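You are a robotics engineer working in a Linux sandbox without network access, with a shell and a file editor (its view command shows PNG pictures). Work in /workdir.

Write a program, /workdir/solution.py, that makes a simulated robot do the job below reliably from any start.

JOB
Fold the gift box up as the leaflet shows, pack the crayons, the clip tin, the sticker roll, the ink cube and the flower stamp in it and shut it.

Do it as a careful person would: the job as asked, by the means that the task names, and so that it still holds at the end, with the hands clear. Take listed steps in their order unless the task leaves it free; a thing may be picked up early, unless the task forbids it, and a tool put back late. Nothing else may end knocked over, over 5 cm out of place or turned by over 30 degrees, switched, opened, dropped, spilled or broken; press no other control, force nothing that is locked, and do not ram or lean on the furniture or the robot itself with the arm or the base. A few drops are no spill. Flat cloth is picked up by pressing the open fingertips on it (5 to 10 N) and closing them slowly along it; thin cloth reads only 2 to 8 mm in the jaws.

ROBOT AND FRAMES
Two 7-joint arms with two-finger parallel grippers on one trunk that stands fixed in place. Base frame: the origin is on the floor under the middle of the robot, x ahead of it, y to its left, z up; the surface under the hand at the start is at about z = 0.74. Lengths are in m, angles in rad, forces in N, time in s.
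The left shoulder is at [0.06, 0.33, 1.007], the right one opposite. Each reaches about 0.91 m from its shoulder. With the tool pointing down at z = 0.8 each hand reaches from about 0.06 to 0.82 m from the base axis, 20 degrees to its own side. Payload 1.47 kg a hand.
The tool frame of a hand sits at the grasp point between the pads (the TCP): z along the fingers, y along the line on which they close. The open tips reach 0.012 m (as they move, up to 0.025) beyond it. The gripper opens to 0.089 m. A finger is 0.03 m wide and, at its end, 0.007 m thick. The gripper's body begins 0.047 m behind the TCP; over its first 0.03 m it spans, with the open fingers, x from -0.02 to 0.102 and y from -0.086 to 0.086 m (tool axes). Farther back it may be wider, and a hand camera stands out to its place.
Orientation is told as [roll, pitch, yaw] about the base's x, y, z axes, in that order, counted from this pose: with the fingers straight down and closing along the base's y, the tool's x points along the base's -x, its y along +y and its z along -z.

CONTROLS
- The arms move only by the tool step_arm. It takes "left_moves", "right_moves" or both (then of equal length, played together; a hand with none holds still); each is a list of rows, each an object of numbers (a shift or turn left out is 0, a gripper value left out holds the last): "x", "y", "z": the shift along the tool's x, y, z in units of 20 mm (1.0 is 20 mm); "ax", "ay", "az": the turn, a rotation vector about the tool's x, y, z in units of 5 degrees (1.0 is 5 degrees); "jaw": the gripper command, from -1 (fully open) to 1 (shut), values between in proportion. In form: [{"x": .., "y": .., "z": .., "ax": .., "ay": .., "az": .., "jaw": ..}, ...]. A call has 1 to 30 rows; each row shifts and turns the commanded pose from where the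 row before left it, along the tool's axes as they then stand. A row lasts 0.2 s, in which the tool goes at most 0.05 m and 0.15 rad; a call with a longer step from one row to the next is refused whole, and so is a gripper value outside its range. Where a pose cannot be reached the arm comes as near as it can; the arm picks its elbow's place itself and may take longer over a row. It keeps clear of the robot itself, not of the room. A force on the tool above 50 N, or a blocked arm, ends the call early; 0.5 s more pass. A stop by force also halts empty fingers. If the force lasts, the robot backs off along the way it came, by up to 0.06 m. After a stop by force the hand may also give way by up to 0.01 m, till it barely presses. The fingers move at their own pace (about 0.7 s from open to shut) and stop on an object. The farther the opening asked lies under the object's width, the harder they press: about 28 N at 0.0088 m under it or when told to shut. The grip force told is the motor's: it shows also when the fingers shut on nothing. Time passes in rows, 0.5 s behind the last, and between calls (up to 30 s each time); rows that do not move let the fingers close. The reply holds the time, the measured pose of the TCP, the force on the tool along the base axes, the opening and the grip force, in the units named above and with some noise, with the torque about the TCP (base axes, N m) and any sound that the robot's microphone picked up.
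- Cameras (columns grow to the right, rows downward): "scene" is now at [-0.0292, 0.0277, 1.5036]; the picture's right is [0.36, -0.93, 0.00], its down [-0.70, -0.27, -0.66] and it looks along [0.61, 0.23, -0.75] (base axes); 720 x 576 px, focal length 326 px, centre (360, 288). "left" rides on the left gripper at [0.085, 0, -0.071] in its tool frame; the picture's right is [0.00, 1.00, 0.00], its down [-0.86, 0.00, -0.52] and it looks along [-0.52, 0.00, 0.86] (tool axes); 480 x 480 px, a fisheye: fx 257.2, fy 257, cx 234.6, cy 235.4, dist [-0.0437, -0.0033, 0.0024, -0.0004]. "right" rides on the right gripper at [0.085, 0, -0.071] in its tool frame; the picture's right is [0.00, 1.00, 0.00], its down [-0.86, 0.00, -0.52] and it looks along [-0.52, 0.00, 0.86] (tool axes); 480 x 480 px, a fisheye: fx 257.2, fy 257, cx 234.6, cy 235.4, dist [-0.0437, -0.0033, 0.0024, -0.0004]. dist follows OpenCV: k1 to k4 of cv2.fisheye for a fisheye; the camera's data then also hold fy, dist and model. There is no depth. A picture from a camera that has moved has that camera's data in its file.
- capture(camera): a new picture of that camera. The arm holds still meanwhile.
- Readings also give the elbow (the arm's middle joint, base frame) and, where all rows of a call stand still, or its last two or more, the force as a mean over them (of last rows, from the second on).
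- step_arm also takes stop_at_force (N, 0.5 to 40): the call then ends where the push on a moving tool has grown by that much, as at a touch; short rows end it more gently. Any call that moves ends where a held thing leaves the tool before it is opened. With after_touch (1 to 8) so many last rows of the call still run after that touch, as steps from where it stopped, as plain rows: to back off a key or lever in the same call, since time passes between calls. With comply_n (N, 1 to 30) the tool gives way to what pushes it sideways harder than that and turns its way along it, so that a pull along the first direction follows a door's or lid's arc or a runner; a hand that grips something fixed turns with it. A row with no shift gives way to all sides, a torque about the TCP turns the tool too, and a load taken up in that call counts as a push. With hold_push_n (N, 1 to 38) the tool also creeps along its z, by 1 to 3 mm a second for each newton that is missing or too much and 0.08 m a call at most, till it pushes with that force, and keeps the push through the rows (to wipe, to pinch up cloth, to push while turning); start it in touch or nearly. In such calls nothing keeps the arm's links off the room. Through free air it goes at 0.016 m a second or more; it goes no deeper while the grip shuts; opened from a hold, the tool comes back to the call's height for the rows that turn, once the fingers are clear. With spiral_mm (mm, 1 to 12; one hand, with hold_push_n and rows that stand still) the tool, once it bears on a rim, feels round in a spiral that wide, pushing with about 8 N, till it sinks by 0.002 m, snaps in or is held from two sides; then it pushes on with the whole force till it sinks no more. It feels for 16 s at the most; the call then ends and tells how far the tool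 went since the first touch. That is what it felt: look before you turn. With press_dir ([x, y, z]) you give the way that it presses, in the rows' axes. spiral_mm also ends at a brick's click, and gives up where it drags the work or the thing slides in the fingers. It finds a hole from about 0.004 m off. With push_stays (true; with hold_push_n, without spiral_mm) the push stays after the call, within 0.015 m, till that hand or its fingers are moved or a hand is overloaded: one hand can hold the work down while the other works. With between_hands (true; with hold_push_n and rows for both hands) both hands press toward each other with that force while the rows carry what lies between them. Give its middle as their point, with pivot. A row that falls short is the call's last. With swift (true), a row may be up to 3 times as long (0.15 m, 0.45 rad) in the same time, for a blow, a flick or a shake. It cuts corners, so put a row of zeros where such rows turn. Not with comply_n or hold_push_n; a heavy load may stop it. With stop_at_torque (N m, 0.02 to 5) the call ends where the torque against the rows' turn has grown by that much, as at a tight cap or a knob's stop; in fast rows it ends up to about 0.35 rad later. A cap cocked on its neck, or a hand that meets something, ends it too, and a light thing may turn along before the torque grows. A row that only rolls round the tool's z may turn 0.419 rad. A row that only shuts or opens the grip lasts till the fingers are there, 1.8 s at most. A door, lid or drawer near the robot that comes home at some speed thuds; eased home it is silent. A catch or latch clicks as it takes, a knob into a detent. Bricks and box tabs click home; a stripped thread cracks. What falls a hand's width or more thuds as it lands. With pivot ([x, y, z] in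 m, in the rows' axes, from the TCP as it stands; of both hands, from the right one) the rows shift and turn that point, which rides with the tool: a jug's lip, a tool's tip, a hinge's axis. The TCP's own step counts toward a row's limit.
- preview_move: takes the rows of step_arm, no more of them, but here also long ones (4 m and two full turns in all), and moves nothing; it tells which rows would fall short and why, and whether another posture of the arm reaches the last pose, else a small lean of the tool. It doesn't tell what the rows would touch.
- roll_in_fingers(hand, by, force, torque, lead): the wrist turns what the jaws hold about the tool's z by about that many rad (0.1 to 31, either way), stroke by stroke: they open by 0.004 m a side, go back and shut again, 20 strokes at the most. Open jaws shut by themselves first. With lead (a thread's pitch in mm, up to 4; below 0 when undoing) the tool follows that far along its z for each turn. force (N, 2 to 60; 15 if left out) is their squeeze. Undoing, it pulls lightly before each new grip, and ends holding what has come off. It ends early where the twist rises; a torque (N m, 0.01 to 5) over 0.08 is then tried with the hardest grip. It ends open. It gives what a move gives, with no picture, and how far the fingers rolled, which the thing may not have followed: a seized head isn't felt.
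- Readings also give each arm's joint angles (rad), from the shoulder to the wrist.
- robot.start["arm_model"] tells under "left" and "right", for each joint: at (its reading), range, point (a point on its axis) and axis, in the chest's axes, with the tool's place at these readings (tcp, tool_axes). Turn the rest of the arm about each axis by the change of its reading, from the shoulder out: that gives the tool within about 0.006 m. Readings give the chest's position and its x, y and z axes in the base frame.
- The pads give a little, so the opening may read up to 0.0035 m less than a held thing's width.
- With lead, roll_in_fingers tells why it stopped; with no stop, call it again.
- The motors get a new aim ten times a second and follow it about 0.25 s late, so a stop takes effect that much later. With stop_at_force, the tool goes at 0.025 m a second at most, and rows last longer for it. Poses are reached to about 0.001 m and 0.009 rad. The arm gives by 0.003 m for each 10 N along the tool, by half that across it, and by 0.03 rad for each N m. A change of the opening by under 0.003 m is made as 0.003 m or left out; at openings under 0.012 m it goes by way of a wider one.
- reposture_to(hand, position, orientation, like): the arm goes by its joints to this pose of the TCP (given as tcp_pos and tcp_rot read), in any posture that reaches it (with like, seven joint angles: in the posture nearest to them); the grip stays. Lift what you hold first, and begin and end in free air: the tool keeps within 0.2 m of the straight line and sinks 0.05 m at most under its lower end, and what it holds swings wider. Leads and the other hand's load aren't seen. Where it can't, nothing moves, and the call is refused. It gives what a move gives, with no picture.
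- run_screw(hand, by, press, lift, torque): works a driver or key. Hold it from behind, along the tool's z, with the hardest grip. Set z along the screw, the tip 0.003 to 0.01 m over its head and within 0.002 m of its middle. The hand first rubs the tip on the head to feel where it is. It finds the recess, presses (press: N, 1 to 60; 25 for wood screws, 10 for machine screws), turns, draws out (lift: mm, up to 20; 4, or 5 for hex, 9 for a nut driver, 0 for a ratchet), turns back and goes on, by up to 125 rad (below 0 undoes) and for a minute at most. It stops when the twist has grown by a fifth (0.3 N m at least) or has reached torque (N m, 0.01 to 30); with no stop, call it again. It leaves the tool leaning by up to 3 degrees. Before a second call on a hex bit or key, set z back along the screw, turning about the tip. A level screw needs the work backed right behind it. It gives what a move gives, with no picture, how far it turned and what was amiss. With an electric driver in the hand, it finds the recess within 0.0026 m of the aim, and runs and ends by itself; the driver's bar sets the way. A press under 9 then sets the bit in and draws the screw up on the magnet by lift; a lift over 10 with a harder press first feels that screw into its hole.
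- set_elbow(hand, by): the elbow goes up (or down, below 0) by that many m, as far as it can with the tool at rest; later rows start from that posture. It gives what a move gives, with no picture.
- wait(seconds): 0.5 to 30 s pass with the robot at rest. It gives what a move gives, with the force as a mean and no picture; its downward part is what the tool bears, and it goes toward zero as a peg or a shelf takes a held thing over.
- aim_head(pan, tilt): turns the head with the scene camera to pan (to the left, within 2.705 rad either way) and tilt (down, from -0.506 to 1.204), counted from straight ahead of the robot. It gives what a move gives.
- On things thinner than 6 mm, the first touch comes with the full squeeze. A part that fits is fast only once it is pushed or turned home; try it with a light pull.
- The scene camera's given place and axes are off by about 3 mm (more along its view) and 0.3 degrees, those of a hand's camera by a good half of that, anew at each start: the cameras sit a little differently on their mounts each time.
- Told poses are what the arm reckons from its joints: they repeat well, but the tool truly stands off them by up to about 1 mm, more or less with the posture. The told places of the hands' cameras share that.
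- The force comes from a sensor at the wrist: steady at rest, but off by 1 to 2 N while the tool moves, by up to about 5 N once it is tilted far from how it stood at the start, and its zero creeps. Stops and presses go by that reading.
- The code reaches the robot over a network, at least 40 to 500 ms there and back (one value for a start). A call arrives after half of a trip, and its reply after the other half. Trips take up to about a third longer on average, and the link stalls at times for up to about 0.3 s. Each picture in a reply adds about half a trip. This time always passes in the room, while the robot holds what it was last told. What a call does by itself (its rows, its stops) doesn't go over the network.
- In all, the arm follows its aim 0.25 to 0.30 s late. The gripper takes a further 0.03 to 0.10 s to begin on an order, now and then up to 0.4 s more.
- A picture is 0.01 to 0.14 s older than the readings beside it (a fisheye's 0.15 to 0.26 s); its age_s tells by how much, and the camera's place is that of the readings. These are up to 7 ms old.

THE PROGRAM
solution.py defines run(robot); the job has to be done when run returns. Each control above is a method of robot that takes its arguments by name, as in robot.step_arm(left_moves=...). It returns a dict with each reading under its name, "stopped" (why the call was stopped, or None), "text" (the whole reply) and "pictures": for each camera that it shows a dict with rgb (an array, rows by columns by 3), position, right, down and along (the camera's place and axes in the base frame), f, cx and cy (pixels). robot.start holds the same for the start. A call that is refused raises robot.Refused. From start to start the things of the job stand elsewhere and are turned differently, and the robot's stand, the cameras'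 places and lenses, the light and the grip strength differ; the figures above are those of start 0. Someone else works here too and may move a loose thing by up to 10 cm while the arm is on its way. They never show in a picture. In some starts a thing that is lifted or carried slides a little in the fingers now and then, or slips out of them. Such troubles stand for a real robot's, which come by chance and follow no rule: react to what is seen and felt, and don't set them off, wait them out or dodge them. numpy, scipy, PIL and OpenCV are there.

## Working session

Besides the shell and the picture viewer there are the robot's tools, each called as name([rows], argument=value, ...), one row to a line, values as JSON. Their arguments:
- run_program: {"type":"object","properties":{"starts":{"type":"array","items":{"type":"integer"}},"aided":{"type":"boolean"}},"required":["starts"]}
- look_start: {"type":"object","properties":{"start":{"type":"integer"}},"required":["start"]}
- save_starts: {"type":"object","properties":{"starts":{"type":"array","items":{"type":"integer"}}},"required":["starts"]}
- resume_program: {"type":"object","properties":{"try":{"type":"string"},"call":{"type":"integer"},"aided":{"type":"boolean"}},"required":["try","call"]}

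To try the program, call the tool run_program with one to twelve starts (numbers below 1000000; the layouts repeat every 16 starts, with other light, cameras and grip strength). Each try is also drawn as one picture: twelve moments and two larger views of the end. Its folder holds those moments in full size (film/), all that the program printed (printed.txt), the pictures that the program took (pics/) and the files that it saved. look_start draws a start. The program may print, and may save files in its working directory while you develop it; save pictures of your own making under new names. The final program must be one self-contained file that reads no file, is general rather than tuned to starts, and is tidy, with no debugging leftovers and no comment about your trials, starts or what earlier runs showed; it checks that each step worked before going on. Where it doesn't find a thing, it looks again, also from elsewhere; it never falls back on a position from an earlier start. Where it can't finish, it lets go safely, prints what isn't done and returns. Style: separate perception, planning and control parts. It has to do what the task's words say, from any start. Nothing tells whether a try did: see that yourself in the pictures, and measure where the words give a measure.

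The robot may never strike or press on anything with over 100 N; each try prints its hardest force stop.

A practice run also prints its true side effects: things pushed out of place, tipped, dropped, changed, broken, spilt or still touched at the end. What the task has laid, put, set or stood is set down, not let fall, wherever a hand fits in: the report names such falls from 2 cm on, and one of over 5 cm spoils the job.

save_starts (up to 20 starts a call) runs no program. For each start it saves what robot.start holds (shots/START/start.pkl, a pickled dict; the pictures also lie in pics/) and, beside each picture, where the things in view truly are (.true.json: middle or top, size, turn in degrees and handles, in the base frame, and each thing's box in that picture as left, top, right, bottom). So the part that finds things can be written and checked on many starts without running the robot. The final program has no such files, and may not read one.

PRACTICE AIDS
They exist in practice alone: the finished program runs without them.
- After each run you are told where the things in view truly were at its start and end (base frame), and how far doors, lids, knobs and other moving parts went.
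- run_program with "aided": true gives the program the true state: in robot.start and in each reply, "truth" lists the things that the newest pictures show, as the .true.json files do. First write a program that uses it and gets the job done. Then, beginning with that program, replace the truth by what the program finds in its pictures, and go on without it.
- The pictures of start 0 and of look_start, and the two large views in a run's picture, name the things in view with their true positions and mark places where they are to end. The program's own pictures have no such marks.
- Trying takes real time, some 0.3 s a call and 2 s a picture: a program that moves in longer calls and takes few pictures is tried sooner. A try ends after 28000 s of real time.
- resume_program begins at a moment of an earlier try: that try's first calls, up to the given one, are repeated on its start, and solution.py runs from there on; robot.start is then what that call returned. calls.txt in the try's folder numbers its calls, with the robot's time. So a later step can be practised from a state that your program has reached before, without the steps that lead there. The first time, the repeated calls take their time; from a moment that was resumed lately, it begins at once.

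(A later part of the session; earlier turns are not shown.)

```bash
cd /workdir; cat src/p2_plan.py; cat src/p3_hands.py
```

```text
# ======================================================================================
# Planning
# ======================================================================================

SHOULDER = {"left": vec(60, 330, 267), "right": vec(60, -330, 267)}
WRIST_BACK, WRIST_ASIDE = 271.0, 76.0
ARM_FOLDED, ARM_STRETCHED = 134.0, 649.0
WRIST_TURN = 356.0


def blank_outline():
    """Points round the flat blank and along its middle."""
    points = Box((0, 0, 0)).points()
    outer = points[(np.abs(points[:, 1]) > 105) | (np.abs(points[:, 0] - 60) > 190)][::4]
    return np.vstack([outer, np.outer(range(-80, 221, 60), U)])


def flat(*points):
    return np.c_[points, np.zeros(len(points))]


# In the box's frame: what must lie on the table, and the room that the left hand takes beside the box.
FOOTING = flat((-75, 92), (-75, -92), (0, 160), (0, -160), (282, 0))
LEFT_ROOM = flat((-110, 320), (-50, 320), (10, 320), (60, 310), (95, 270), (130, 230), (155, 195), (0, 200), (80, 200))
BLANK = blank_outline()
WALLS_AND_LID = np.vstack([BLANK[BLANK[:, 0] > 120], flat(*itertools.product(range(-90, 91, 45), (-115, 0, 115)))])

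# For each stage of the job, the room that it takes and the poses that are hardest to reach.
Stage = namedtuple("Stage", "room left right")
SIDES_STAGE = Stage(
    np.vstack([BLANK, LEFT_ROOM, flat(*((u, -160) for u in range(-90, 91, 30)), (-120, -140), (120, -140))]),
    [Pose(vec(-114, 95, 8), ori(0, -10))], [Pose(vec(93, -91, 103), ori())])
FRONT_STAGE = Stage(
    np.vstack([WALLS_AND_LID, LEFT_ROOM, flat((-166, -90), (-166, 90), (-215, 0))]),
    [Pose(vec(-67, 58, 43), ori(180, -30))], [Pose(vec(-180, 6, 57), ori(90, 24, -28)), Pose(vec(-61, 0, 12), ori(90, 14, 8))])
LID_STAGE = Stage(
    np.vstack([WALLS_AND_LID, LEFT_ROOM, flat((195, -140), (175, 160), (235, 115), (295, 70))]),
    [Pose(vec(-72, 48, 20), ori(-90, -22, -12)), Pose(vec(250, 0, 220), ori(90, -8))],
    [Pose(vec(113, -116, 138), turn(Z, 60) @ ori(90, 20)), Pose(vec(46, -70, 140), turn(Z, -125) @ ori(-90, 20)),
     Pose(vec(-32, 50, 60), ori(-180, 0, -14))])


def wrist_offset(hand, pose, place):
    """From the shoulder to the wrist, and the tool's axis, for a box at `place` (or at each of many)."""
    wrist, ahead = np.moveaxis(placed([pose.backed(WRIST_BACK).tip, pose.backed(WRIST_BACK - 1).tip], place), -2, 0)
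    return wrist - SHOULDER[hand], ahead - wrist


def reach_margin(hand, pose, place):
    """By how much the arm's length allows this pose."""
    offset, axis = wrist_offset(hand, pose, place)
    along = (offset * axis).sum(-1)
    distance = np.hypot(np.sqrt((offset ** 2).sum(-1) - along ** 2) - WRIST_ASIDE, along)
    return np.minimum(ARM_STRETCHED - distance, distance - ARM_FOLDED)


def wrist_turn(pose, place):
    """How far the right arm's last joint is turned from its lower end in this pose."""
    offset, _ = wrist_offset("right", pose, place)
    return np.degrees(np.arctan2(offset[..., 1], offset[..., 0])) - attitude("right", pose.axes)[2] - place[..., 2]


def place_margin(table, stage, places):
    """The least spare room, to other things, the table's edge and the arms' reach, of a box at these places."""
    margins = [table.read(table.room, placed(stage.room, places)).min(-1),
               table.read(table.edge, placed(FOOTING, places)).min(-1) + 5]
    margins += [reach_margin(hand, pose, places) - 5 for hand in SIDE for pose in getattr(stage, hand)]
    margins += [3 * (WRIST_TURN - wrist_turn(pose, places)) for pose in stage.right]
    return np.min(margins, 0)


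def choose_place(table, stage, start):
    """The best place for the box in this stage of the job, not needlessly far from `start`."""
    places = np.array(list(itertools.product(range(340, 580, 6), range(-40, 380, 6), range(-15, 16, 3))), float)
    margin = place_margin(table, stage, places)
    way = np.linalg.norm((places - start) * [1, 1, 2], axis=1)
    return places[np.argmax(np.minimum(margin, 30) + 0.1 * margin - 0.25 * np.abs(places[:, 2]) - 0.08 * way)]


def slide_route(table, start, goal):
    """Places by way of which the blank slides from start to goal, keeping off other things."""
    detours = np.array(list(itertools.product(range(-60, 61, 15), range(-60, 61, 15), (-12, -6, 0, 6, 12))), float)
    vias = (start + goal) / 2 + detours
    share = np.linspace(0.2, 1, 5)[:, None, None]
    route = np.concatenate([start + (vias - start) * share, goal + (vias - goal) * share])
    room = table.read(table.room, placed(BLANK, route)).min(-1)
    footing = table.read(table.edge, placed(FOOTING[2:], route)).min(-1) - 20
    cost = np.clip(20 - np.minimum(room, footing), 0, None).sum(0) + 0.1 * np.linalg.norm(detours * [1, 1, 3], axis=1)
    return [vias[cost.argmin()], goal]


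def slide_grips(places):
    """Poses, in the box's frame, from which both hands reach its side flaps at all these places."""
    grips = {}
    for hand, side in SIDE.items():
        options = []
        for u, roll, pitch in itertools.product((0, -30, -50), (8, 16, 25, 33), (0, -10, -20)):
            axes = turn(Z, -places[0][2]) @ ori(10 + 10 * side, -roll * side, pitch)
            pose = Pose(vec(u, 114 * side, CARD + tip_drop(axes)), axes, 0)
            margin = reach_margin(hand, pose.shifted(Z * 35), np.array(places)).min()
            options.append((min(margin, 40) + 0.2 * u + 0.5 * pitch - 0.3 * abs(roll - 20 + 6 * side), pose))
        grips[hand] = max(options, key=lambda option: option[0])[1]
    return grips


# Where each thing goes in the box: u, v and the yaw of the tool that sets it down.
SPOTS = {
    "crayons": (25, -44, -90),
    "clip tin": (23, 23, -90),
    "sticker roll": (-30, 49, -180),
    "ink cube": (-30, -5, -180),
    "flower stamp": (-30, -54, -180),
}
GRIP_HEIGHT = 6.0
Transfer = namedtuple("Transfer", "pick put")


def hand_clearance(pose, points):
    """The distance of the nearest of these points from the hand's fingers, body and camera."""
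    x, y, z = ((points - pose.tip) @ pose.axes).T
    y, back = np.abs(y) - pose.opening / 2, -z
    finger = np.max([np.abs(x) - 15, -y, y - 7 - 0.3 * back, -back], 0)
    body = np.max([np.abs(x) - 20, y - 42, 59 - back], 0)
    camera = np.max([-x, x - 102, y + pose.opening / 2 - 40, 59 - back], 0)
    return np.min([finger, body, camera])


def vantages(point, box):
    """Two poses in reach from which the right hand's camera sees round this point of the box's frame."""
    poses = []
    for yaw in (-20, -100):
        options = [Pose(vec(min(point[0], 60) + u, point[1] + v, 160), ori(yaw, 10), 89.0)
                   for u, v in itertools.product((0, -50, 50), repeat=2)]
        poses.append(max(options, key=lambda p: min(reach_margin("right", p, box.place), 30)))
    return poses


def plan_transfer(name, at, floor, box, others):
    """How to take the thing at (u, v, yaw) and set it down at its spot, clear of the box and the others."""
    thing = THINGS[name]
    obstacles = np.vstack([Box((0, 0, 0), box.folds).points()] + [
        footprint(THINGS[n], p[2]) * scale + vec(*p[:2], 4 + THINGS[n].height)
        for n, p in others.items() for scale in (1, 0.6)])
    options = []
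    for lean, yaw, flip in itertools.product((0, 7, -7, 14, -14), np.arange(0, 360, thing.symmetry), (0, 180)):
        yaw = (yaw + (0 if thing.round else at[2]) + 315) % 360 - 315
        put_yaw = SPOTS[name][2] + flip
        pick, put = (Pose(vec(*point[:2], height + GRIP_HEIGHT + 8 * sind(abs(lean))), ori(a) @ turn(V, lean), opening)
                     for point, height, a, opening in ((at, floor, yaw, thing.width + 18),
                                                       (SPOTS[name], CARD, put_yaw, thing.width + 6)))
        reach = min(reach_margin("right", p.shifted(Z * up), box.place) for p, up in ((pick, 65), (put, 55)))
        if reach > 2 and all(5 < wrist_turn(p, box.place) < 300 for p in (pick, put)):
            cost = (max(0, 20 - reach) * 2 + abs(lean) + abs(yaw - put_yaw) / 30 + abs(yaw) / 30
                    + 3 * max(0, 8 - hand_clearance(pick, obstacles)) + 6 * max(0, 2 - hand_clearance(put, obstacles)))
            options.append((cost, Transfer(pick, put)))
    if not options:
        raise Failed(f"the {name} is out of reach")
    return min(options, key=lambda option: option[0])[1]


# ======================================================================================
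# Control: the hands
# ======================================================================================

OPEN = 89.0
ROWS_PER_CALL = 30
JOINT_GIVE = np.diag([0.5, 0.9, 1.9, 1.0, 2.2, 1.4, 1.0])
TOOL_GIVE = np.diag([0.18, 0.18, 0.25])


def finger_length(opening):
    """From the TCP to the fingertips, which swing forward as the jaws shut."""
    swing = np.linspace(48.7, 0, 50)
    gap = 2 * (9 + 35.465 * cosd(swing) - 42.039 * sind(swing))
    return np.interp(opening, gap, 35.465 * sind(swing) + 42.039 * cosd(swing)) - 30.039


def tcp(pose):
    return pose.backed(finger_length(pose.opening)).tip


def between(hand, a, b, share):
    x, y, yaw = attitude(hand, a.axes) * (1 - share) + attitude(hand, b.axes) * share
    return Pose(a.tip * (1 - share) + b.tip * share, turn(vec(x, y, 0), 1) @ ori(yaw),
                a.opening if a.opening == b.opening else a.opening * (1 - share) + b.opening * share)


def row(a, b):
    """The row of step_arm that leads from one pose to the next."""
    shift, swing = a.axes.T @ (tcp(b) - tcp(a)), Rotation.from_matrix(a.axes.T @ b.axes).as_rotvec()
    values = dict(zip(("x", "y", "z", "ax", "ay", "az"), np.r_[shift / 20, np.degrees(swing) / 5].round(6).tolist()))
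    return values if a.opening == b.opening else {**values, "jaw": float(np.clip(1 - 2 * b.opening / OPEN, -1, 1))}


class Hands:
    """Both arms. Poses and forces are given in the frame at `place`, which is the box's once it is known."""

    def __init__(self, robot):
        self.robot, self.reading, self.model = robot, robot.start, robot.start.get("arm_model")
        self.place, self.clicks, self.carrying = np.zeros(3), 0, False
        self.aims = {hand: self._measured(hand, self.opening(hand)) for hand in SIDE}

    def call(self, control, **arguments):
        reply = getattr(self.robot, control)(**arguments)
        self.clicks += sum(line.count("click") for line in re.findall(r"heard:.*", reply["text"]))
        if "left_tcp_pos" in reply:
            self.reading = reply
        return reply

    def picture(self, camera):
        return self.call("capture", camera=camera)["pictures"][camera]

    def _measured(self, hand, opening):
        axes = Rotation.from_euler("xyz", self.reading[hand + "_tcp_rot"]).as_matrix() @ TOOL_DOWN
        point = np.array(self.reading[hand + "_tcp_pos"]) * 1000 - TABLE_TOP
        return Pose(point + axes[:, 2] * finger_length(opening), axes, opening)

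    def _local(self, pose):
        return pose.shifted(-vec(*self.place[:2], 0)).swung(turn(Z, -self.place[2]), 0)

    def aim(self, hand):
        return self._local(self.aims[hand])

    def pose(self, hand):
        return self._local(self._measured(hand, self.aims[hand].opening))

    def force(self, hand):
        return turn(Z, -self.place[2]) @ self.reading[hand + "_ft_force"]

    def opening(self, hand):
        return self.reading[hand + "_opening"] * 1000

    def give(self, hand):
        """How far the fingertips yield to a force, as a matrix in mm per N."""
        model, rotation, shift, joints = self.model[hand], np.eye(3), np.zeros(3), []
        changes = np.subtract(self.reading[hand + "_joint angles"], model["at"])
        for point, axis, change in zip(model["point"], model["axis"], changes):
            point, axis = rotation @ point + shift, rotation @ axis
            joints.append((point, axis))
            swing = turn(axis, np.degrees(change))
            rotation, shift = swing @ rotation, swing @ (shift - point) + point
        tool = rotation @ np.transpose(model["tool_axes"])
        tip = rotation @ model["tcp"] + shift + tool[:, 2] * finger_length(0) / 1000
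        levers = np.transpose([np.cross(axis, tip - point) for point, axis in joints])
        frame = turn(Z, self.place[2])
        return frame.T @ (levers @ JOINT_GIVE @ levers.T + tool @ TOOL_GIVE @ tool.T) @ frame

    def _complete(self, hand, path, count, ease):
        """The path in the table frame, from the present aim on, with nothing left out."""
        poses = [self.aim(hand)]
        for pose in path + path[-1:] * (count - len(path)):
            poses.append(Pose(*(old if new is None else new for old, new in zip(poses[-1], pose))))
        if ease:
            back = poses[-2].tip - poses[-1].tip
            poses[-1:-1] = [poses[-1].shifted(back * min(share, gap / max(np.linalg.norm(back), 1e-6)))
                            for gap, share in ((25, 0.6), (11, 0.35), (4, 0.15), (1.5, 0.05))]
        return [self.aims[hand]] + [p.swung(turn(Z, self.place[2]), 0).shifted(vec(*self.place[:2], 0))
                                    for p in poses[1:]]

    def go(self, step=40, swing=8.0, still=0, ease=False, touch=None, **paths):
        """Move the named hands together, each through a pose or a list of poses.

        A row goes at most `step` mm and `swing` degrees; `still` rows of rest follow; `ease` slows
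        down toward the end. With `touch` the move ends at that force; the result tells if it did.
        """
        paths = {hand: path if isinstance(path, list) else [path] for hand, path in paths.items()}
        count = max(map(len, paths.values()))
        paths = {hand: self._complete(hand, path, count, ease) for hand, path in paths.items()}
        frames = []
        for legs in zip(*(zip(path, path[1:]) for path in paths.values())):
            rows = 1
            for hand, (a, b) in zip(paths, legs):
                change = np.abs(attitude(hand, b.axes) - attitude(hand, a.axes))
                angle = np.linalg.norm(change) + 0.3 * min(change[2], np.linalg.norm(change[:2]))
                rows = max(rows, int(np.ceil(max(np.linalg.norm(tcp(b) - tcp(a)) / step, angle / swing) - 1e-6)))
            frames += [{hand: between(hand, a, b, k / rows) for hand, (a, b) in zip(paths, legs)}
                       for k in range(1, rows + 1)]
        return self._play(frames + frames[-1:] * still, {"stop_at_force": touch} if touch else {})

    def _play(self, frames, options):
        while frames:
            batch = frames[:ROWS_PER_CALL]
            moves = {hand + "_moves": [row(a[hand], b[hand]) for a, b in zip([self.aims] + batch, batch)]
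                     for hand in batch[0]}
            reply = self.call("step_arm", **moves, **options)
            stop, wanted = reply["stopped"] or "", dict(self.aims)
            done = int(re.search(r"row (\d+)", stop).group(1)) if re.search(r"row \d", stop) else len(batch)
            self.aims.update(batch[done - 1])
            if stop or "out of reach" in reply["text"]:
                self.aims = {hand: self._measured(hand, self.aims[hand].opening) for hand in SIDE}
            if "out of reach" in reply["text"]:
                raise Failed("a pose is out of reach")
            if "as much as was asked" in stop:
                return True
            if stop and (self.carrying or "left the tool" not in stop):
                raise Failed(stop)
            frames = [{**wanted, **frame} for frame in frames[done - 1:]] if stop else frames[done:]
            if stop:
                self.aims = {hand: aim.opened(aim.opening + 1e-6) for hand, aim in self.aims.items()}
        return False

    def reposture(self, hand, joints=None):
        """In free air, go to the present aim by the joints; that also clears what error the rows have built up."""
        aim = self.aims[hand]
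        with contextlib.suppress(self.robot.Refused):
            self.call("reposture_to", hand=hand, position=((tcp(aim) + TABLE_TOP) / 1000).tolist(),
                      orientation=Rotation.from_matrix(aim.axes @ TOOL_DOWN).as_euler("xyz").tolist(),
                      like=list(joints or self.reading[hand + "_joint angles"]))

    def set_right_elbow(self, outward=1.3):
        """Up and a little to one side, where the shoulder's joints are far from their ends."""
        aim = self.aims["right"]
        x, y, _ = aim.backed(WRIST_BACK).tip - SHOULDER["right"]
        bearing = np.arctan2(y, x)
        roll = np.clip(bearing - np.pi - np.radians(attitude("right", aim.axes)[2]), -2.9, 2.9)
        self.reposture("right", [float(bearing) - outward, 0.5, outward, 2.1, -outward / 4, 0.9, float(roll)])

    def press(self, force, **poses):
        """Come down on these poses and press there."""
        self.go(**{hand: pose.shifted(Z) for hand, pose in poses.items()}, ease=True)
        self.go(**{hand: [pose, pose.shifted(-self.give(hand) @ Z * force)] for hand, pose in poses.items()},
                step=3, still=1)

    def bear(self, hand, force):
        """Add a downward push to what the hand holds."""
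        self.go(**{hand: self.aim(hand).shifted(-self.give(hand) @ Z * force)}, step=3)

    def lift(self, *hands, by=Z * 70):
        """Take the push off first, so that nothing is dragged, and then rise."""
        self.go(**{hand: [Pose(self.pose(hand).tip + shift) for shift in (0, Z * 12, by)] for hand in hands}, step=25)

    def seek(self, hand, direction, force, zero):
        """Creep along `direction` until the hand pushes with this force; `zero` is the reading when free."""
        for _ in range(8):
            push = (zero - self.force(hand)) @ direction
            if 0.7 * force - 0.3 < push < 1.1 * force + 1.5:
                return
            shift = self.give(hand) @ direction * (force - push) if push > 0.6 else direction * 1.2
            self.go(**{hand: self.aim(hand).shifted(shift)}, still=2)
        raise Failed(f"the {hand} hand feels nothing to push on")

    def expect_grip(self, hand, least, most, what):
        if not least <= self.opening(hand) <= most:
            raise Failed(f"the {hand} hand has not got hold of {what}")

    def let_go(self, hand):
        """Loosen the grip and draw the fingers back."""
        pose = self.pose(hand)
        loose = pose.opened(max(pose.opening, min(self.opening(hand) + 12, OPEN)))
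        self.go(**{hand: [pose, loose, loose, loose.backed(np.clip(230 - pose.tip[2], 0, 60))]}, step=15)
```

```bash
cd /workdir; cat src/p5_pack.py; cat src/p6_run.py; cat src/dbg.py; cat build.sh; cat tmp/th.py
```

```text
# ---- Packing ----

TRAY_FLOOR = 4.0
HOVER, CARRY, CROSS = 65.0, 29.0, 49.0


def floor_under(work, name):
    u, v, _ = relative(work.things[name], work.box.place)
    return CARD if abs(u) < HALF_DEPTH and abs(v) < HALF_WIDTH else TRAY_FLOOR


def search_thing(work, name):
    """Look for a thing from higher up, and from several sides."""
    last = relative(work.things.get(name, placed([-V * 270], work.box.place)[0]), work.box.place)
    for around in (last, last, np.zeros(3), -V * 220, -V * 350):
        for pose in vantages(around, work.box):
            found = find_thing(work.view(pose), name, placed([around * [1, 1, 0]], work.box.place)[0], 220, work.table)
            if found.score > 0.42:
                work.things[name] = found.place
                return
    raise Failed(f"the {name} is not to be seen")


def aim_at(work, name):
    """Hover over the thing until it is where the fingers will come down."""
    for _ in range(5):
        if name not in work.things:
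            search_thing(work, name)
        at = relative(work.things[name], work.box.place)
        others = {n: relative(place, work.box.place) for n, place in work.things.items() if n != name}
        pick, put = plan_transfer(name, at, floor_under(work, name), work.box, others)
        found = find_thing(work.view(pick.shifted(Z * HOVER)), name, work.things[name], 110, work.table)
        if found.score < 0.42:
            search_thing(work, name)
            continue
        work.things[name] = found.place
        u, v, yaw = relative(found.place, work.box.place) - at
        twist = 0 if THINGS[name].round else wrap(yaw, THINGS[name].symmetry)
        if np.hypot(u, v) < 12 and abs(twist) < 15:
            return pick.swung(turn(Z, twist), pick.tip).shifted(vec(u, v, 0)), put
    raise Failed(f"the {name} does not stay where it was seen")


def carry(work, name, pick, put):
    """Take the thing, carry it low, and bring it down on the box's floor."""
    def check_grip():
        hands.expect_grip("right", width - 7, width + 4, "the " + name)

    hands, width = work.hands, THINGS[name].width
    hands.go(right=[pick.shifted(Z * HOVER), pick.shifted(Z * 28)], still=1)
    if hands.go(right=pick, touch=8, still=1):
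        raise Failed(f"the fingers come down on something beside the {name}")
    hands.go(right=[pick.opened(width + 2), pick.opened(width - 9)], still=2)
    check_grip()
    hands.carrying, held = True, put.opened(width - 9)
    gate = held.shifted(V * (-HALF_WIDTH - 55 - put.tip[1]))
    route = [gate.shifted(Z * CARRY), gate.shifted(Z * CROSS)] if floor_under(work, name) == TRAY_FLOOR else []
    hands.go(right=[Pose(pick.tip + Z * CARRY)] + route + [held.shifted(Z * CROSS)], step=25, still=1)
    check_grip()
    work.believe(measure_box([work.view()], work.box) or work.box)
    hands.go(right=[held.shifted(Z * CROSS), held.shifted(Z * 26)], still=1)
    hands.go(right=held.shifted(-Z * 3), touch=4, still=1)


def set_down(work, name, opening):
    """Lower what the right hand still holds till it stands, open the fingers and rise."""
    hands, pose = work.hands, work.hands.pose("right")
    if hands.carrying:
        hands.carrying, work.things[name] = False, placed([pose.tip], work.box.place)[0] * [1, 1, 0]
        if pose.tip[2] > CARD + GRIP_HEIGHT + 7 and hands.opening("right") > pose.opening + 2:
            hands.go(right=Pose(pose.tip * [1, 1, 0] + Z * GRIP_HEIGHT), touch=3, still=1)
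    down = hands.pose("right").opened(max(opening, hands.opening("right")))
    hands.go(right=[down] * 3 + [down.shifted(Z * 15), Pose(down.tip * [1, 1, 0] + Z * (HOVER + 10))], still=1)


def pack(work, name):
    hands = work.hands
    pick, put = aim_at(work, name)
    try:
        carry(work, name, pick, put)
    finally:
        set_down(work, name, put.opening)
    found = find_thing(work.view(), name, work.things[name], 110, work.table)
    if found.score > 0.3:
        work.things[name] = found.place
    hands.go(right=Pose(hands.aim("right").tip * [1, 0, 1] + vec(0, -150, 10)))
    hands.set_right_elbow()
    if found.score <= 0.3 or np.hypot(*(relative(found.place, work.box.place)[:2] - SPOTS[name][:2])) > 14:
        raise Failed(f"the {name} is not at its place in the box")


# ---- Shutting ----

def on_lid(back, lid, along):
    return polar(polar(BACK_HINGE, U, back, WALL), U, back + lid, along, -SKIN)


def shut(work):
    """Push the lid over from behind, while the right hand guides the tuck in behind the front wall."""
    def guide(u, z, lean):
        axes = turn(V, -lean) @ ori(0, 18)
        return Pose(vec(u, 0, z + tip_drop(ori(0, 18), 24)) + axes[:, 0] * 15, axes, 24)

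    def behind(back):
        return pad_at(on_lid(back, 0, LID_LENGTH) + vec(8, 0, -22), ori(90, -8), 0, U)

    def pushing(lid, along, lean, opening=68):
        axes, outward = turn(V, lean) @ ori(90), polar(0, U, 90 + lid, 0, -1)
        return pad_at(on_lid(90, lid, along) + outward * max(0, -7 * axes[:, 1] @ outward), axes, opening, U)

    def astride(lid, force):
        lean = np.degrees(np.arccos((74 - on_lid(90, lid, 62)[0]) / 68))
        return pushing(lid, 62, lean).shifted(-give @ Z * force)

    hands = work.hands
    waiting, first = guide(-74, 22, 18), behind(min(work.box.angle("back"), 40) - 5)
    hands.reposture("left")
    hands.go(right=[Pose(vec(-60, -130, 130)), waiting.backed(70)])
    hands.go(right=[waiting.shifted(-U * 8), waiting], ease=True)
    hands.go(left=first.shifted(vec(25, 0, 140)))
    hands.go(left=first.shifted(U * 25))
    hands.call("set_elbow", hand="left", by=0.15)
    hands.go(left=[first] + [behind(back) for back in range(40, 91, 5)], step=20)
    marks = (0, 20, 35, 50, 58, 64)
    hands.go(left=[pushing(lid, np.interp(lid, marks, (108, 105, 88, 68, 60, 56)),
                           np.interp(lid, marks, (5, 12, 20, 26, 29, 29)), min(68, 3.4 * lid)) for lid in range(4, 65, 4)],
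             step=20)
    give = hands.give("left")
    hands.go(left=astride(64, 3), step=4, still=1)
    hands.go(right=[guide(-92, 35, 15), guide(-94, 92, 5), guide(-86, 92, 5)], step=20)
    hands.go(right=[guide(u, z, 5) for u, z in ((-77, 83), (-67, 75), (-57, 70), (-49, 68))], step=6, still=1)
    for lid, force, u, z in ((69, 4, -53, 58), (74, 5, -57, 50), (78, 6, -60, 49), (81, 6, -62, 49)):
        hands.go(left=astride(lid, force), right=guide(u, z, 5), step=4, still=1)
    hands.go(right=[guide(-80, 55, 10), guide(-90, 110, 10)])
    hands.go(left=[astride(85, 7), astride(85, 7), astride(90, 8)], step=4, still=2)
    off = astride(90, 0)
    hands.go(left=[off, off.shifted(vec(5, 0, 8)), off.shifted(vec(25, 0, 70))], step=15)
    hands.go(left=Pose(vec(40, 220, 230), ori(60, -10)), right=FROM_FRONT)
    work.box.folds.update({"tuck": 88, "left wing": 90, "right wing": 90})
    work.look([FROM_FRONT, FROM_SIDE], {"back": 89, "lid": 92})
    if work.box.angle("back") + work.box.angle("lid") < 176:
        raise Failed("the lid does not stay shut")


# ======================================================================================
# Run
# ======================================================================================

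# Each step with the folds to measure anew before it is tried again, and the number of tries.
Step = namedtuple("Step", "task action folds tries")
STEPS = [
    Step("lay the box out", lay_out, None, 2),
    Step("crease the side flaps", crease_sides, ["left side", "right side"], 3),
    Step("fold the side walls up", fold_sides, ["left side", "right side"], 3),
    Step("fold the left ears in", fold_left_ears, ["left side", *ears("left")], 3),
    Step("fold the right ears in", fold_right_ears, ["right side", *ears("right")], 3),
    Step("fold and latch the front wall", fold_front, ["front"], 1),
    Step("fold back wall, wings and tuck", fold_lid, ["back"], 1),
    *(Step(f"pack the {name}", functools.partial(pack, name=name), [], 5) for name in THINGS),
    Step("shut the lid", shut, ["back", "lid"], 1),
]


def attempt(work, step):
    """Do the step; after a mishap let go, look at the box and try again. Tells whether it worked."""
    for count in range(step.tries):
        try:
            if count and step.folds is not None:
                work.look([FROM_TOP, FROM_SIDE], {name: work.box.angle(name) for name in step.folds})
            step.action(work)
            return True
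        except (Failed, work.hands.robot.Refused) as trouble:
            print(f"Trouble while trying to {step.task}: {trouble}.")
            work.withdraw()
    return False


def run(robot):
    work = Work(robot)
    for index, step in enumerate(STEPS):
        if not attempt(work, step):
            print("Not done:", "; ".join(step.task for step in STEPS[index:]) + ".")
            return
    print("The box is folded, packed and shut.")


# ================= development layer (not part of the final program) =================
import pickle, sys, time, glob, builtins, traceback, os
np.set_printoptions(precision=1,suppress=True,linewidth=200)
_log=open('log.txt','w'); _jl=open('joints.txt','w')
def log(*a): builtins.print(*a,file=_log,flush=True)
SHORT={'left side':'SL','right side':'SR','front':'F','rim':'T','inner':'I','back':'B','lid':'Lid','left front ear':'eLF','right front ear':'eRF','left back ear':'eLB','right back ear':'eRB','left wing':'wL','right wing':'wR','tuck':'Tk'}
PIV={'left side':(0,91.6),'right side':(0,-91.6),'front wall':(-71.6,0),'back wall':(71.6,0)}
NAMES={'front wall':'front','wall top':'rim','inner wall':'inner','back wall':'back','lid flap':'tuck','left lid wing':'left wing','right lid wing':'right wing'}
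def truth_pose(T):
    b=T['gift box']; A=[(0,0)]; Bq=[b['centre'][:2]]; y=np.radians(wrap(b['yaw']+90))
    for n,p in PIV.items():
        t=T.get('gift box '+n)
        if t: A.append(p); Bq.append(t['pivot'][:2])
    A=np.array(A)/1000; Bq=np.array(Bq); a=A-A.mean(0); q=Bq-Bq.mean(0)
    if len(A)>2: y=np.clip(np.arctan2((a[:,0]*q[:,1]-a[:,1]*q[:,0]).sum(),(a*q).sum()),y-0.0087,y+0.0087)
    c,s=np.cos(y),np.sin(y); return np.r_[(Bq.mean(0)-np.array([[c,-s],[s,c]])@A.mean(0))*1000,np.degrees(y)]
def truth_folds(T): return {NAMES.get(n[9:],n[9:]):t['now'] for n,t in T.items() if 'now' in t}
class D: n=0; T={}; known={}; shots=[]; work=None; step=''
def _where():
    f=sys._getframe(2); out=[]
    while f and len(out)<2:
        n=f.f_code.co_name
        if n not in('go','_play','call','_call','picture','view','_look','_view','run','_run','<listcomp>','attempt'): out.append(n)
        f=f.f_back
    return '<'.join(out)
def _angs(h):
    if 'gift box' not in D.T: return ''
    b=D.T['gift box']; c=turn(Z,-h.place[2])@(truth_pose(D.T)-h.place)
    return ' '.join('%s=%.0f'%a for a in sorted((SHORT[n],a) for n,a in truth_folds(D.T).items() if abs(a)>1.5))+' box %.0f,%.0f y%.0f t%.0f'%(*c,b['tilt'])
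_call0=Hands.call
def _call(self,control,**k):
    D.n+=1; c0=self.clicks; r=_call0(self,control,**k); tr=r.get('truth')
    if tr:
        D.T={t['name']:t for t in (tr.get('things',tr) if isinstance(tr,dict) else tr)}; D.known.update(truth_folds(D.T))
    f=lambda v:','.join('%.1f'%x for x in v)
    if control!='capture':
        log('#%d'%D.n,_where(),*['|%s %s F %s o%.1f'%(h[0],f(self._local(self._measured(h,self.opening(h) if self.opening(h)>13 else 0)).tip),f(self.force(h)),self.opening(h)) for h in SIDE if h+'_moves' in k or np.linalg.norm(self.force(h))>3],'|',_angs(self))
    if control!='capture': _jl.write('#%d %s L %s e%s R %s e%s\n'%(D.n,_where(),*[np.round(self.reading[h+q],2).tolist() for h in SIDE for q in('_joint angles','_elbow')])); _jl.flush()
    for l in r['text'].split('\n'):
        if re.search('heard|reach|stopped|short',l): log('    !!',l[:200])
    if 'out of reach' in r['text']: log('    joints',r['left_joint angles'],r['right_joint angles'])
    if control=='capture':
        p=dict(r['pictures'][k['camera']]); D.shots.append(dict(n=D.n,step=D.step,where=_where(),pic=p,T=dict(D.T),known=dict(D.known),place=self.place.copy(),mount=D.work.mount.copy(),aims={h:tuple(a) for h,a in self.aims.items()},folds=dict(D.work.box.folds) if D.work.box else None))
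    return r
Hands.call=_call
_play0=Hands._play
def _play(self,frames,options):
    r=_play0(self,frames,options)
    for h in frames[-1]:
        e=turn(Z,-self.place[2])@(self.pose(h).tip*0+self._measured(h,self.aims[h].opening).tip-self.aims[h].tip)
        if np.linalg.norm(self.force(h))<2 and np.linalg.norm(e)>1.8 and frames[-1] is frames[-2:][0] and len(frames)>1: log('    drift',h,e)
    return r
Hands._play=_play
_look0=Work.look
def _look(self,poses,folds=(),calibrate=False):
    t=time.process_time(); n0=len(D.shots); exp=self.box.with_folds(dict(folds))
    try: _look0(self,poses,folds,calibrate); b=self.box
    except Failed:
        b=None
        if not USE_TRUTH: raise
    finally:
        for s in D.shots[n0:]: s.update(group=D.shots[n0]['n'],expected=(exp.place,exp.folds),free=list(folds))
    tp=truth_pose(D.T) if 'gift box' in D.T else None
    if b: log('  LOOK',D.step,'views',len(D.shots)-n0,'err',b.place-tp if tp is not None else b.place,'sup %.2f'%b.support['all'],*['%s %.0f/%.0f(%.1f)'%(SHORT[n],b.angle(n),D.known.get(n,-99),b.support[n]) for n in folds],'%.1fs'%(time.process_time()-t),*(['mount',self.mount] if calibrate else []))
    else: log('  LOOK FAILED',D.step)
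    if USE_TRUTH and tp is not None: self.believe(Box(tp,{**exp.folds,**{n:D.known[n] for n in folds if n in truth_folds(D.T)}}))
Work.look=_look
_find0=find_thing
def find_thing(view,name,*a,**k):
    f=_find0(view,name,*a,**k); t=D.T.get(name)
    log('  FIND',name,'%.2f'%f.score,f.place,*(['err',f.place[:2]-np.array(t['centre'][:2])*1000,'%.0f'%wrap(f.place[2]-t['yaw'],THINGS[name].symmetry),'z',t['foot_top_z'],'tilt',t['tilt']] if t and f.place is not None else []))
    return f
def _state(w): return dict(n=D.n,known=D.known,mount=w.mount,table=w.table.__dict__ if w.table else None,box=(w.box.place,w.box.folds) if w.box else None,goal=w.goal,things=w.things,place=w.hands.place,clicks=w.hands.clicks,aims={h:tuple(a) for h,a in w.hands.aims.items()},model=w.hands.model,tcp=w.hands.reading['right_tcp_pos'],time=w.hands.reading['time_s'],extra={k:v for k,v in w.__dict__.items() if k not in('hands','mount','scene','table','box','goal','things')})
_init0=Work.__init__
def _init(self,robot):
    _init0(self,robot); D.work=self
    if robot.start['time_s']>0:
        best=min(((abs(s['time']-robot.start['time_s'])+1000*np.abs(np.subtract(s['tcp'],robot.start['right_tcp_pos'])).sum(),i,s) for f in glob.glob('/workdir/runs/%s/state.pkl'%RESUME) for i,s in pickle.load(open(f,'rb')).items()),key=lambda x:x[0])
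        log('resume',best[:2]); s=best[2]; del STEPS[:best[1]]; D.n=s['n']; D.known=s['known']; D.first=best[1]
        self.mount=s['mount']; self.table=TableMap.__new__(TableMap); self.table.__dict__=s['table']; self.box=Box(*s['box']); self.goal=s['goal']; self.things=s['things']; self.__dict__.update(s['extra'])
        h=self.hands; h.place=s['place']; h.clicks=s['clicks']; h.aims={k:Pose(*a) for k,a in s['aims'].items()}; h.model=s['model']
Work.__init__=_init
_states={}
def _wrap(i,task,step):
    def f(work):
        D.step=task; log('== STEP',i,task,'from call',D.n,'t=%.0f'%work.hands.reading['time_s'])
        if i not in _states: _states[i]=pickle.loads(pickle.dumps(_state(work))); pickle.dump(_states,open('state.pkl','wb'))
        if i>=STOP_AT: raise SystemExit
        try: step(work)
        except Exception as e: log('== TROUBLE',task,repr(e)); raise
    return f
STEPS[:]=[s._replace(action=_wrap(i,s[0],s[1])) for i,s in enumerate(STEPS)]
_run=run
def run(robot):
    try: _run(robot)
    except SystemExit: pass
    finally:
        log('== END calls',D.n,'t=%.0f'%D.work.hands.reading['time_s']); pickle.dump(D.shots,open('shots.pkl','wb'))
#!/bin/bash
# ./build.sh final | ./build.sh [truth=0/1] [stop_at] [resume glob]
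cd /workdir; cat src/p[0-6]_*.py > solution.py
if [ "$1" != final ]; then printf '\nUSE_TRUTH=%s; STOP_AT=%s; RESUME="%s"\n' "${1:-0}" "${2:-99}" "${3:-*}" >> solution.py; cat src/dbg.py >> solution.py; [ -f src/exp.py ] && cat src/exp.py >> solution.py; fi
python3 -m pyflakes solution.py 2>/dev/null | head; python3 -c "compile(open('/workdir/solution.py').read(),'s','exec')"
exec(open('/workdir/tmp/tv.py').read())
import os
def items(pattern):
    for f in sorted(sum((glob.glob('/workdir/runs/%s/shots.pkl'%p) for p in pattern.split(',')),[])):
        S=pickle.load(open(f,'rb')); tints=[]; d=os.path.dirname(f)
        for s in S:
            if s['pic'].get('model')!='fisheye': continue
            if len(tints)>4 and not s['step'].startswith('pack'): continue
            s['view']=View(s['pic'],tints,s['mount']); s['run']=d[-12:].strip('s/').replace('_start','s')
            if s['step'].startswith('pack') and s['step'][9:] in s['T']: s['name']=s['step'][9:]; yield s
if __name__=='__main__':
    L=[s for s in items('064*71,064*66,064*72,060*13,061*48') if s['where'].split('<')[0] in('aim_at','carry','pack')]
    print(L[0]['T']['crayons'])
    rows=[]
    for name in THINGS:
        M=[s for s in L if s['name']==name]; M=[M[i] for i in np.linspace(0,len(M)-1,9).astype(int)]; r=[]
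        for s in M:
            c=np.array(s['T'][name]['centre'])*1000-TABLE_TOP; p=s['view'].project(c).astype(int); x,y=np.clip(p-75,0,330)
            im=np.clip(s['pic']['rgb'][y:y+150,x:x+150,::-1]*1.0,0,255).astype(np.uint8); m=np.uint8(s['view'].colour(name)[y:y+150,x:x+150]*255)
            r.append(np.vstack([im,np.dstack([m]*3)]))
        rows.append(np.hstack(r))
    cv2.imwrite('/workdir/tmp/s.png',np.vstack(rows))
```

```bash
cd /workdir; sed -n 1,175p src/p4_steps.py; ls runs | tail -40; cat tmp/tv.py; cat tmp/ed.py; cat lg.sh
```

```text
# ======================================================================================
# Control: the steps of the job
# ======================================================================================

HOME = {"left": Pose(vec(390, 400, 380), ori(15), OPEN), "right": Pose(vec(390, -280, 380), ori(), OPEN)}
LEFT_ELBOW_OUT = [1.0, -0.7, -0.8, 2.0, -0.5, 1.7, -2.6]
HEAD_AIMS = ((0.2, 0.95), (0.35, 0.85), (0.05, 1.05))
PARKED = Pose(vec(-20, 230, 150), ori(0, -10))
FROM_SIDE = Pose(vec(0, -150, 200), ori(0, 20), OPEN)
FROM_TOP = Pose(vec(45, -52, 195), ori(-90, 20), OPEN)
FROM_BEHIND = Pose(vec(40, -90, 220), ori(-170, 15), OPEN)
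FROM_FRONT = Pose(vec(-50, -120, 180), ori(-30, 15), OPEN)
LID_HINGE = BACK_HINGE + Z * WALL


class Work:
    """The hands, and what has been seen of the table, the box and the things."""

    def __init__(self, robot):
        self.hands, self.tints, self.mount = Hands(robot), [], np.zeros(6)
        self.scene = self.table = self.box = self.goal = None
        self.things = {}

    def believe(self, box):
        self.box, self.hands.place = box, box.place

    def view(self, pose=None):
        """A picture from the right hand, which first goes to the pose if there is one."""
        if pose is not None:
            self.hands.go(right=pose, still=1)
        return View(self.hands.picture("right"), self.tints, self.mount)

    def look(self, poses, folds=(), calibrate=False):
        """See where the box stands and measure the folds, which are given with their expected angles."""
        views = [self.view(pose) for pose in poses]
        for another in (FROM_FRONT, FROM_SIDE.shifted(Z * 50), None):
            box = measure_box(views, self.box.with_folds(dict(folds)), list(folds), self.mount if calibrate else None)
            if box:
                self.hands.set_right_elbow()
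                return self.believe(box)
            if another:
                views.append(self.view(another))
        raise Failed("the box is not to be seen")

    def park_left(self, pose=PARKED):
        self.hands.go(left=pose)
        self.hands.reposture("left")

    def move_box(self, stage):
        """By the wall that the left hand holds, draw the box to the best place for this stage."""
        place = choose_place(self.table, stage, self.box.place)
        u, v, yaw = relative(place, self.box.place)
        self.hands.go(left=self.hands.aim("left").swung(turn(Z, yaw), 0).shifted(vec(u, v, 0)), step=12, swing=3)
        self.believe(Box(place, self.box.folds))

    def withdraw(self):
        """Let go, and take the hands up and to their own sides, as far as that can be done."""
        hands = self.hands
        for hand in SIDE:
            with contextlib.suppress(Failed):
                hands.let_go(hand)
        for hand, rest in (("right", FROM_SIDE), ("left", PARKED)) if self.box else ():
            u, v, z = hands.pose(hand).tip
            with contextlib.suppress(Failed):
                hands.go(**{hand: [Pose(vec(u, v, max(z, 90))), Pose(rest.tip), rest]})
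            hands.reposture(hand)

    def unfolded(self, least, *names):
        return [name for name in names if self.box.angle(name) < least]


# ---- Laying the blank where both hands can work on it ----

def survey(work):
    """With the arms out of the way, map the table and find the blank."""
    hands = work.hands
    hands.place = np.zeros(3)
    hands.go(**HOME)
    hands.reposture("left", LEFT_ELBOW_OUT)
    hands.set_right_elbow()
    for pan, tilt in HEAD_AIMS:
        hands.call("aim_head", pan=pan, tilt=tilt)
        work.scene = View(hands.picture("scene"), [])
        work.table = TableMap(work.scene)
        box = find_blank(work.scene, work.table)
        if box:
            work.goal = choose_place(work.table, SIDES_STAGE, box.place)
            found = {name: find_thing(work.scene, name, vec(450, -100), 330, work.table) for name in THINGS}
            work.things = {name: place for name, (place, score) in found.items() if score > 0.35}
            return work.believe(box)
    raise Failed("the flat box is not to be seen")


def slide(hands, grips, route):
    """Press on both side flaps and slide the blank, a little too far as it lags behind the fingers."""
    hands.press(11, **grips)
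    start, paths, last = {hand: hands.aim(hand) for hand in SIDE}, {hand: [] for hand in SIDE}, np.zeros(3)
    for place in route:
        move = relative(place, hands.place) * [1.2, 1.2, 1.35]
        count = int(np.linalg.norm((move - last) / [12, 12, 3.5])) + 1
        for u, v, yaw in np.linspace(last, move, count + 1)[1:]:
            for hand, grip in grips.items():
                paths[hand].append(start[hand].shifted(turn(Z, yaw) @ grip.tip - grip.tip + vec(u, v, 0)))
        last = move
    hands.go(**paths, still=1)
    hands.lift(*SIDE)


def lay_out(work):
    hands = work.hands
    survey(work)
    for _ in range(5):
        route = slide_route(work.table, work.box.place, work.goal)
        grips = slide_grips([work.box.place] + route)
        hands.go(**{hand: grip.shifted(Z * 70) for hand, grip in grips.items()}, still=1)
        seen = fit_box([work.view()], work.box, mount=work.mount.copy())
        if seen.support["all"] < 0.6 or np.linalg.norm(seen.place - work.box.place) > 15:
            survey(work)
            continue
        if not near(work.box.place, work.goal, 20, 6):
            slide(hands, grips, route)
            work.believe(Box(work.goal))
        work.park_left()
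        work.look([FROM_BEHIND, FROM_TOP, FROM_SIDE], calibrate=True)
        if near(work.box.place, work.goal, 30, 10):
            return
    raise Failed("the flat box does not slide to where it can be folded")


# ---- Side walls and ears ----

RIGHT_HINGE = -V * HALF_WIDTH + Z * SKIN
BESIDE_BLANK = pad_at(vec(0, 141, 2), ori(0, -4), OPEN, -V)


def pin(hands, hand, v, lean, **other):
    """Hold the card down with shut fingers, while the other hand goes to its pose."""
    axes = ori(0, -lean * SIDE[hand])
    pose = Pose(vec(0, v * SIDE[hand], CARD + tip_drop(axes)), axes, 0)
    hands.go(**{hand: pose.shifted(Z * 65)}, **other)
    hands.press(20, **{hand: pose})


def crease_right(hands):
    """With the right flap held down, push on the blank's far edge and raise all the rest by it."""
    def edge(angle):
        return polar(RIGHT_HINGE, V, angle, 2 * HALF_WIDTH + WALL, -1.0)

    def carried(angle, push):
        return Pose(start + edge(angle) - edge(0) - give @ polar(0, V, angle, push))

    hands.go(left=BESIDE_BLANK, ease=True, still=2)
    zero, give = hands.force("left"), hands.give("left")
    hands.seek("left", -Z, 1.5, zero)
    touching = hands.aim("left").shifted(V * (HALF_WIDTH + WALL - 141))
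    hands.go(left=[touching, touching.shifted(-give @ V * 3)], step=3, still=2)
    hands.seek("left", -V, 6, zero)
    start = hands.pose("left").tip
    hands.go(left=[carried(a, 6) for a in (1, 2.5, 4.5, 7.5, 11, *np.linspace(15, 48, 8))]
             + [carried(a, 5) for a in (42, 36, 30, 24, 19)] + [carried(16, 0), carried(16, -20)], step=20)


def crease_left(hands, goal):
    """Scoop up the raised left flap, pinch it and fold it up while drawing the blank to the goal."""
    def scoop(angle, along, opening=OPEN):
        return pad_at(polar(RIGHT_HINGE, V, angle, along, -SKIN), ori(0, -40), opening, -V)

    def pinched(angle):
        return Pose(polar(RIGHT_HINGE, V, angle, 202), ori(0, angle - 90), 0)

    hands.go(left=[scoop(15, 255), scoop(9, 250), scoop(1.35, 245)], ease=True)
    hands.go(left=[scoop(*p) for p in ((1.45, 227), (2, 218), (5, 214), (10, 211), (16, 207))]
             + [scoop(a, 202) for a in (22, 29, 36, 43, 50)] + [scoop(50, 202, 45), scoop(50, 202, 15), pinched(50)],
             step=20, still=2)
050_start5
050_start9
051_start1
051_start15
051_start5
051_start9
052_start1
052_start9
053_start1
053_start15
053_start5
053_start9
054_start15
055_start1
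055_start4
055_start5
055_start9
056_start9
057_start9
058_start9
059_start1
060_start1
060_start11
060_start13
060_start8
060_start9
061_start15
061_start48
061_start50
061_start51
061_start54
061_start55
062_start55
063_start55
064_start66
064_start71
064_start72
064_start74
064_start76
064_start78
import sys,glob,pickle,time,builtins
exec("".join(open("/workdir/src/"+f).read() for f in ("p0_geometry.py","p1_see.py","p2_plan.py")))
sys.path.insert(0,'/workdir/tmp')
PIV={'left side':(0,91.6),'right side':(0,-91.6),'front wall':(-71.6,0),'back wall':(71.6,0)}
NAMES={'front wall':'front','wall top':'rim','inner wall':'inner','back wall':'back','lid flap':'tuck','left lid wing':'left wing','right lid wing':'right wing'}
np.set_printoptions(precision=1,suppress=True,linewidth=200)
def truth_pose(T):
    b=T['gift box']; A=[(0,0)]; Bq=[b['centre'][:2]]; y=np.radians(b['yaw']+90)
    for n,p in PIV.items():
        t=T.get('gift box '+n)
        if t: A.append(p); Bq.append(t['pivot'][:2])
    A=np.array(A)/1000; Bq=np.array(Bq); a=A-A.mean(0); q=Bq-Bq.mean(0)
    if len(A)>2: y=np.clip(np.arctan2((a[:,0]*q[:,1]-a[:,1]*q[:,0]).sum(),(a*q).sum()),y-0.0087,y+0.0087)
    c,s=np.cos(y),np.sin(y); return np.r_[(Bq.mean(0)-np.array([[c,-s],[s,c]])@A.mean(0))*1000,np.degrees(y)]
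def truth_folds(T): return {NAMES.get(n[9:],n[9:]):t['now'] for n,t in T.items() if 'now' in t}
def draw(view,box,tag=''):
    im=cv2.resize(np.ascontiguousarray(view.picture['rgb'][...,::-1]),None,fx=2,fy=2,interpolation=cv2.INTER_CUBIC)
    e=Edges(view,box).search(box,3); ok=e.seen&(np.abs(e.misfit(box))<1.8)
    for p,l,o in zip(e.pixels(box),e.lines,ok): cv2.circle(im,tuple(np.round((p*2+0.5)*8).astype(int)),12,((255,255,0) if l else (0,255,0)) if o else (0,0,255),-1,shift=3)
    cv2.putText(im,tag,(4,24),0,0.9,(0,255,255),2); return im
def sub(f,a,b,n=1):
    f='/workdir/src/'+f; s=open(f).read(); assert s.count(a)>=1,(f,a); assert n is None or s.count(a)==n,(f,a,s.count(a)); open(f,'w').write(s.replace(a,b))
#!/bin/bash
# lg.sh N [grep -v pattern] : logs of the last N runs
for d in $(ls -d /workdir/runs/* | tail -$1); do echo "== $d"; grep -v "${2:-XXXX}" $d/log.txt | sed -E "s/<[a-z_]+ / /; ${S:-}" | cut -c1-${W:-200}; grep -A30 Traceback $d/printed.txt | grep -v "^ *[~^]*$" | tail -7 | cut -c1-160; done
```

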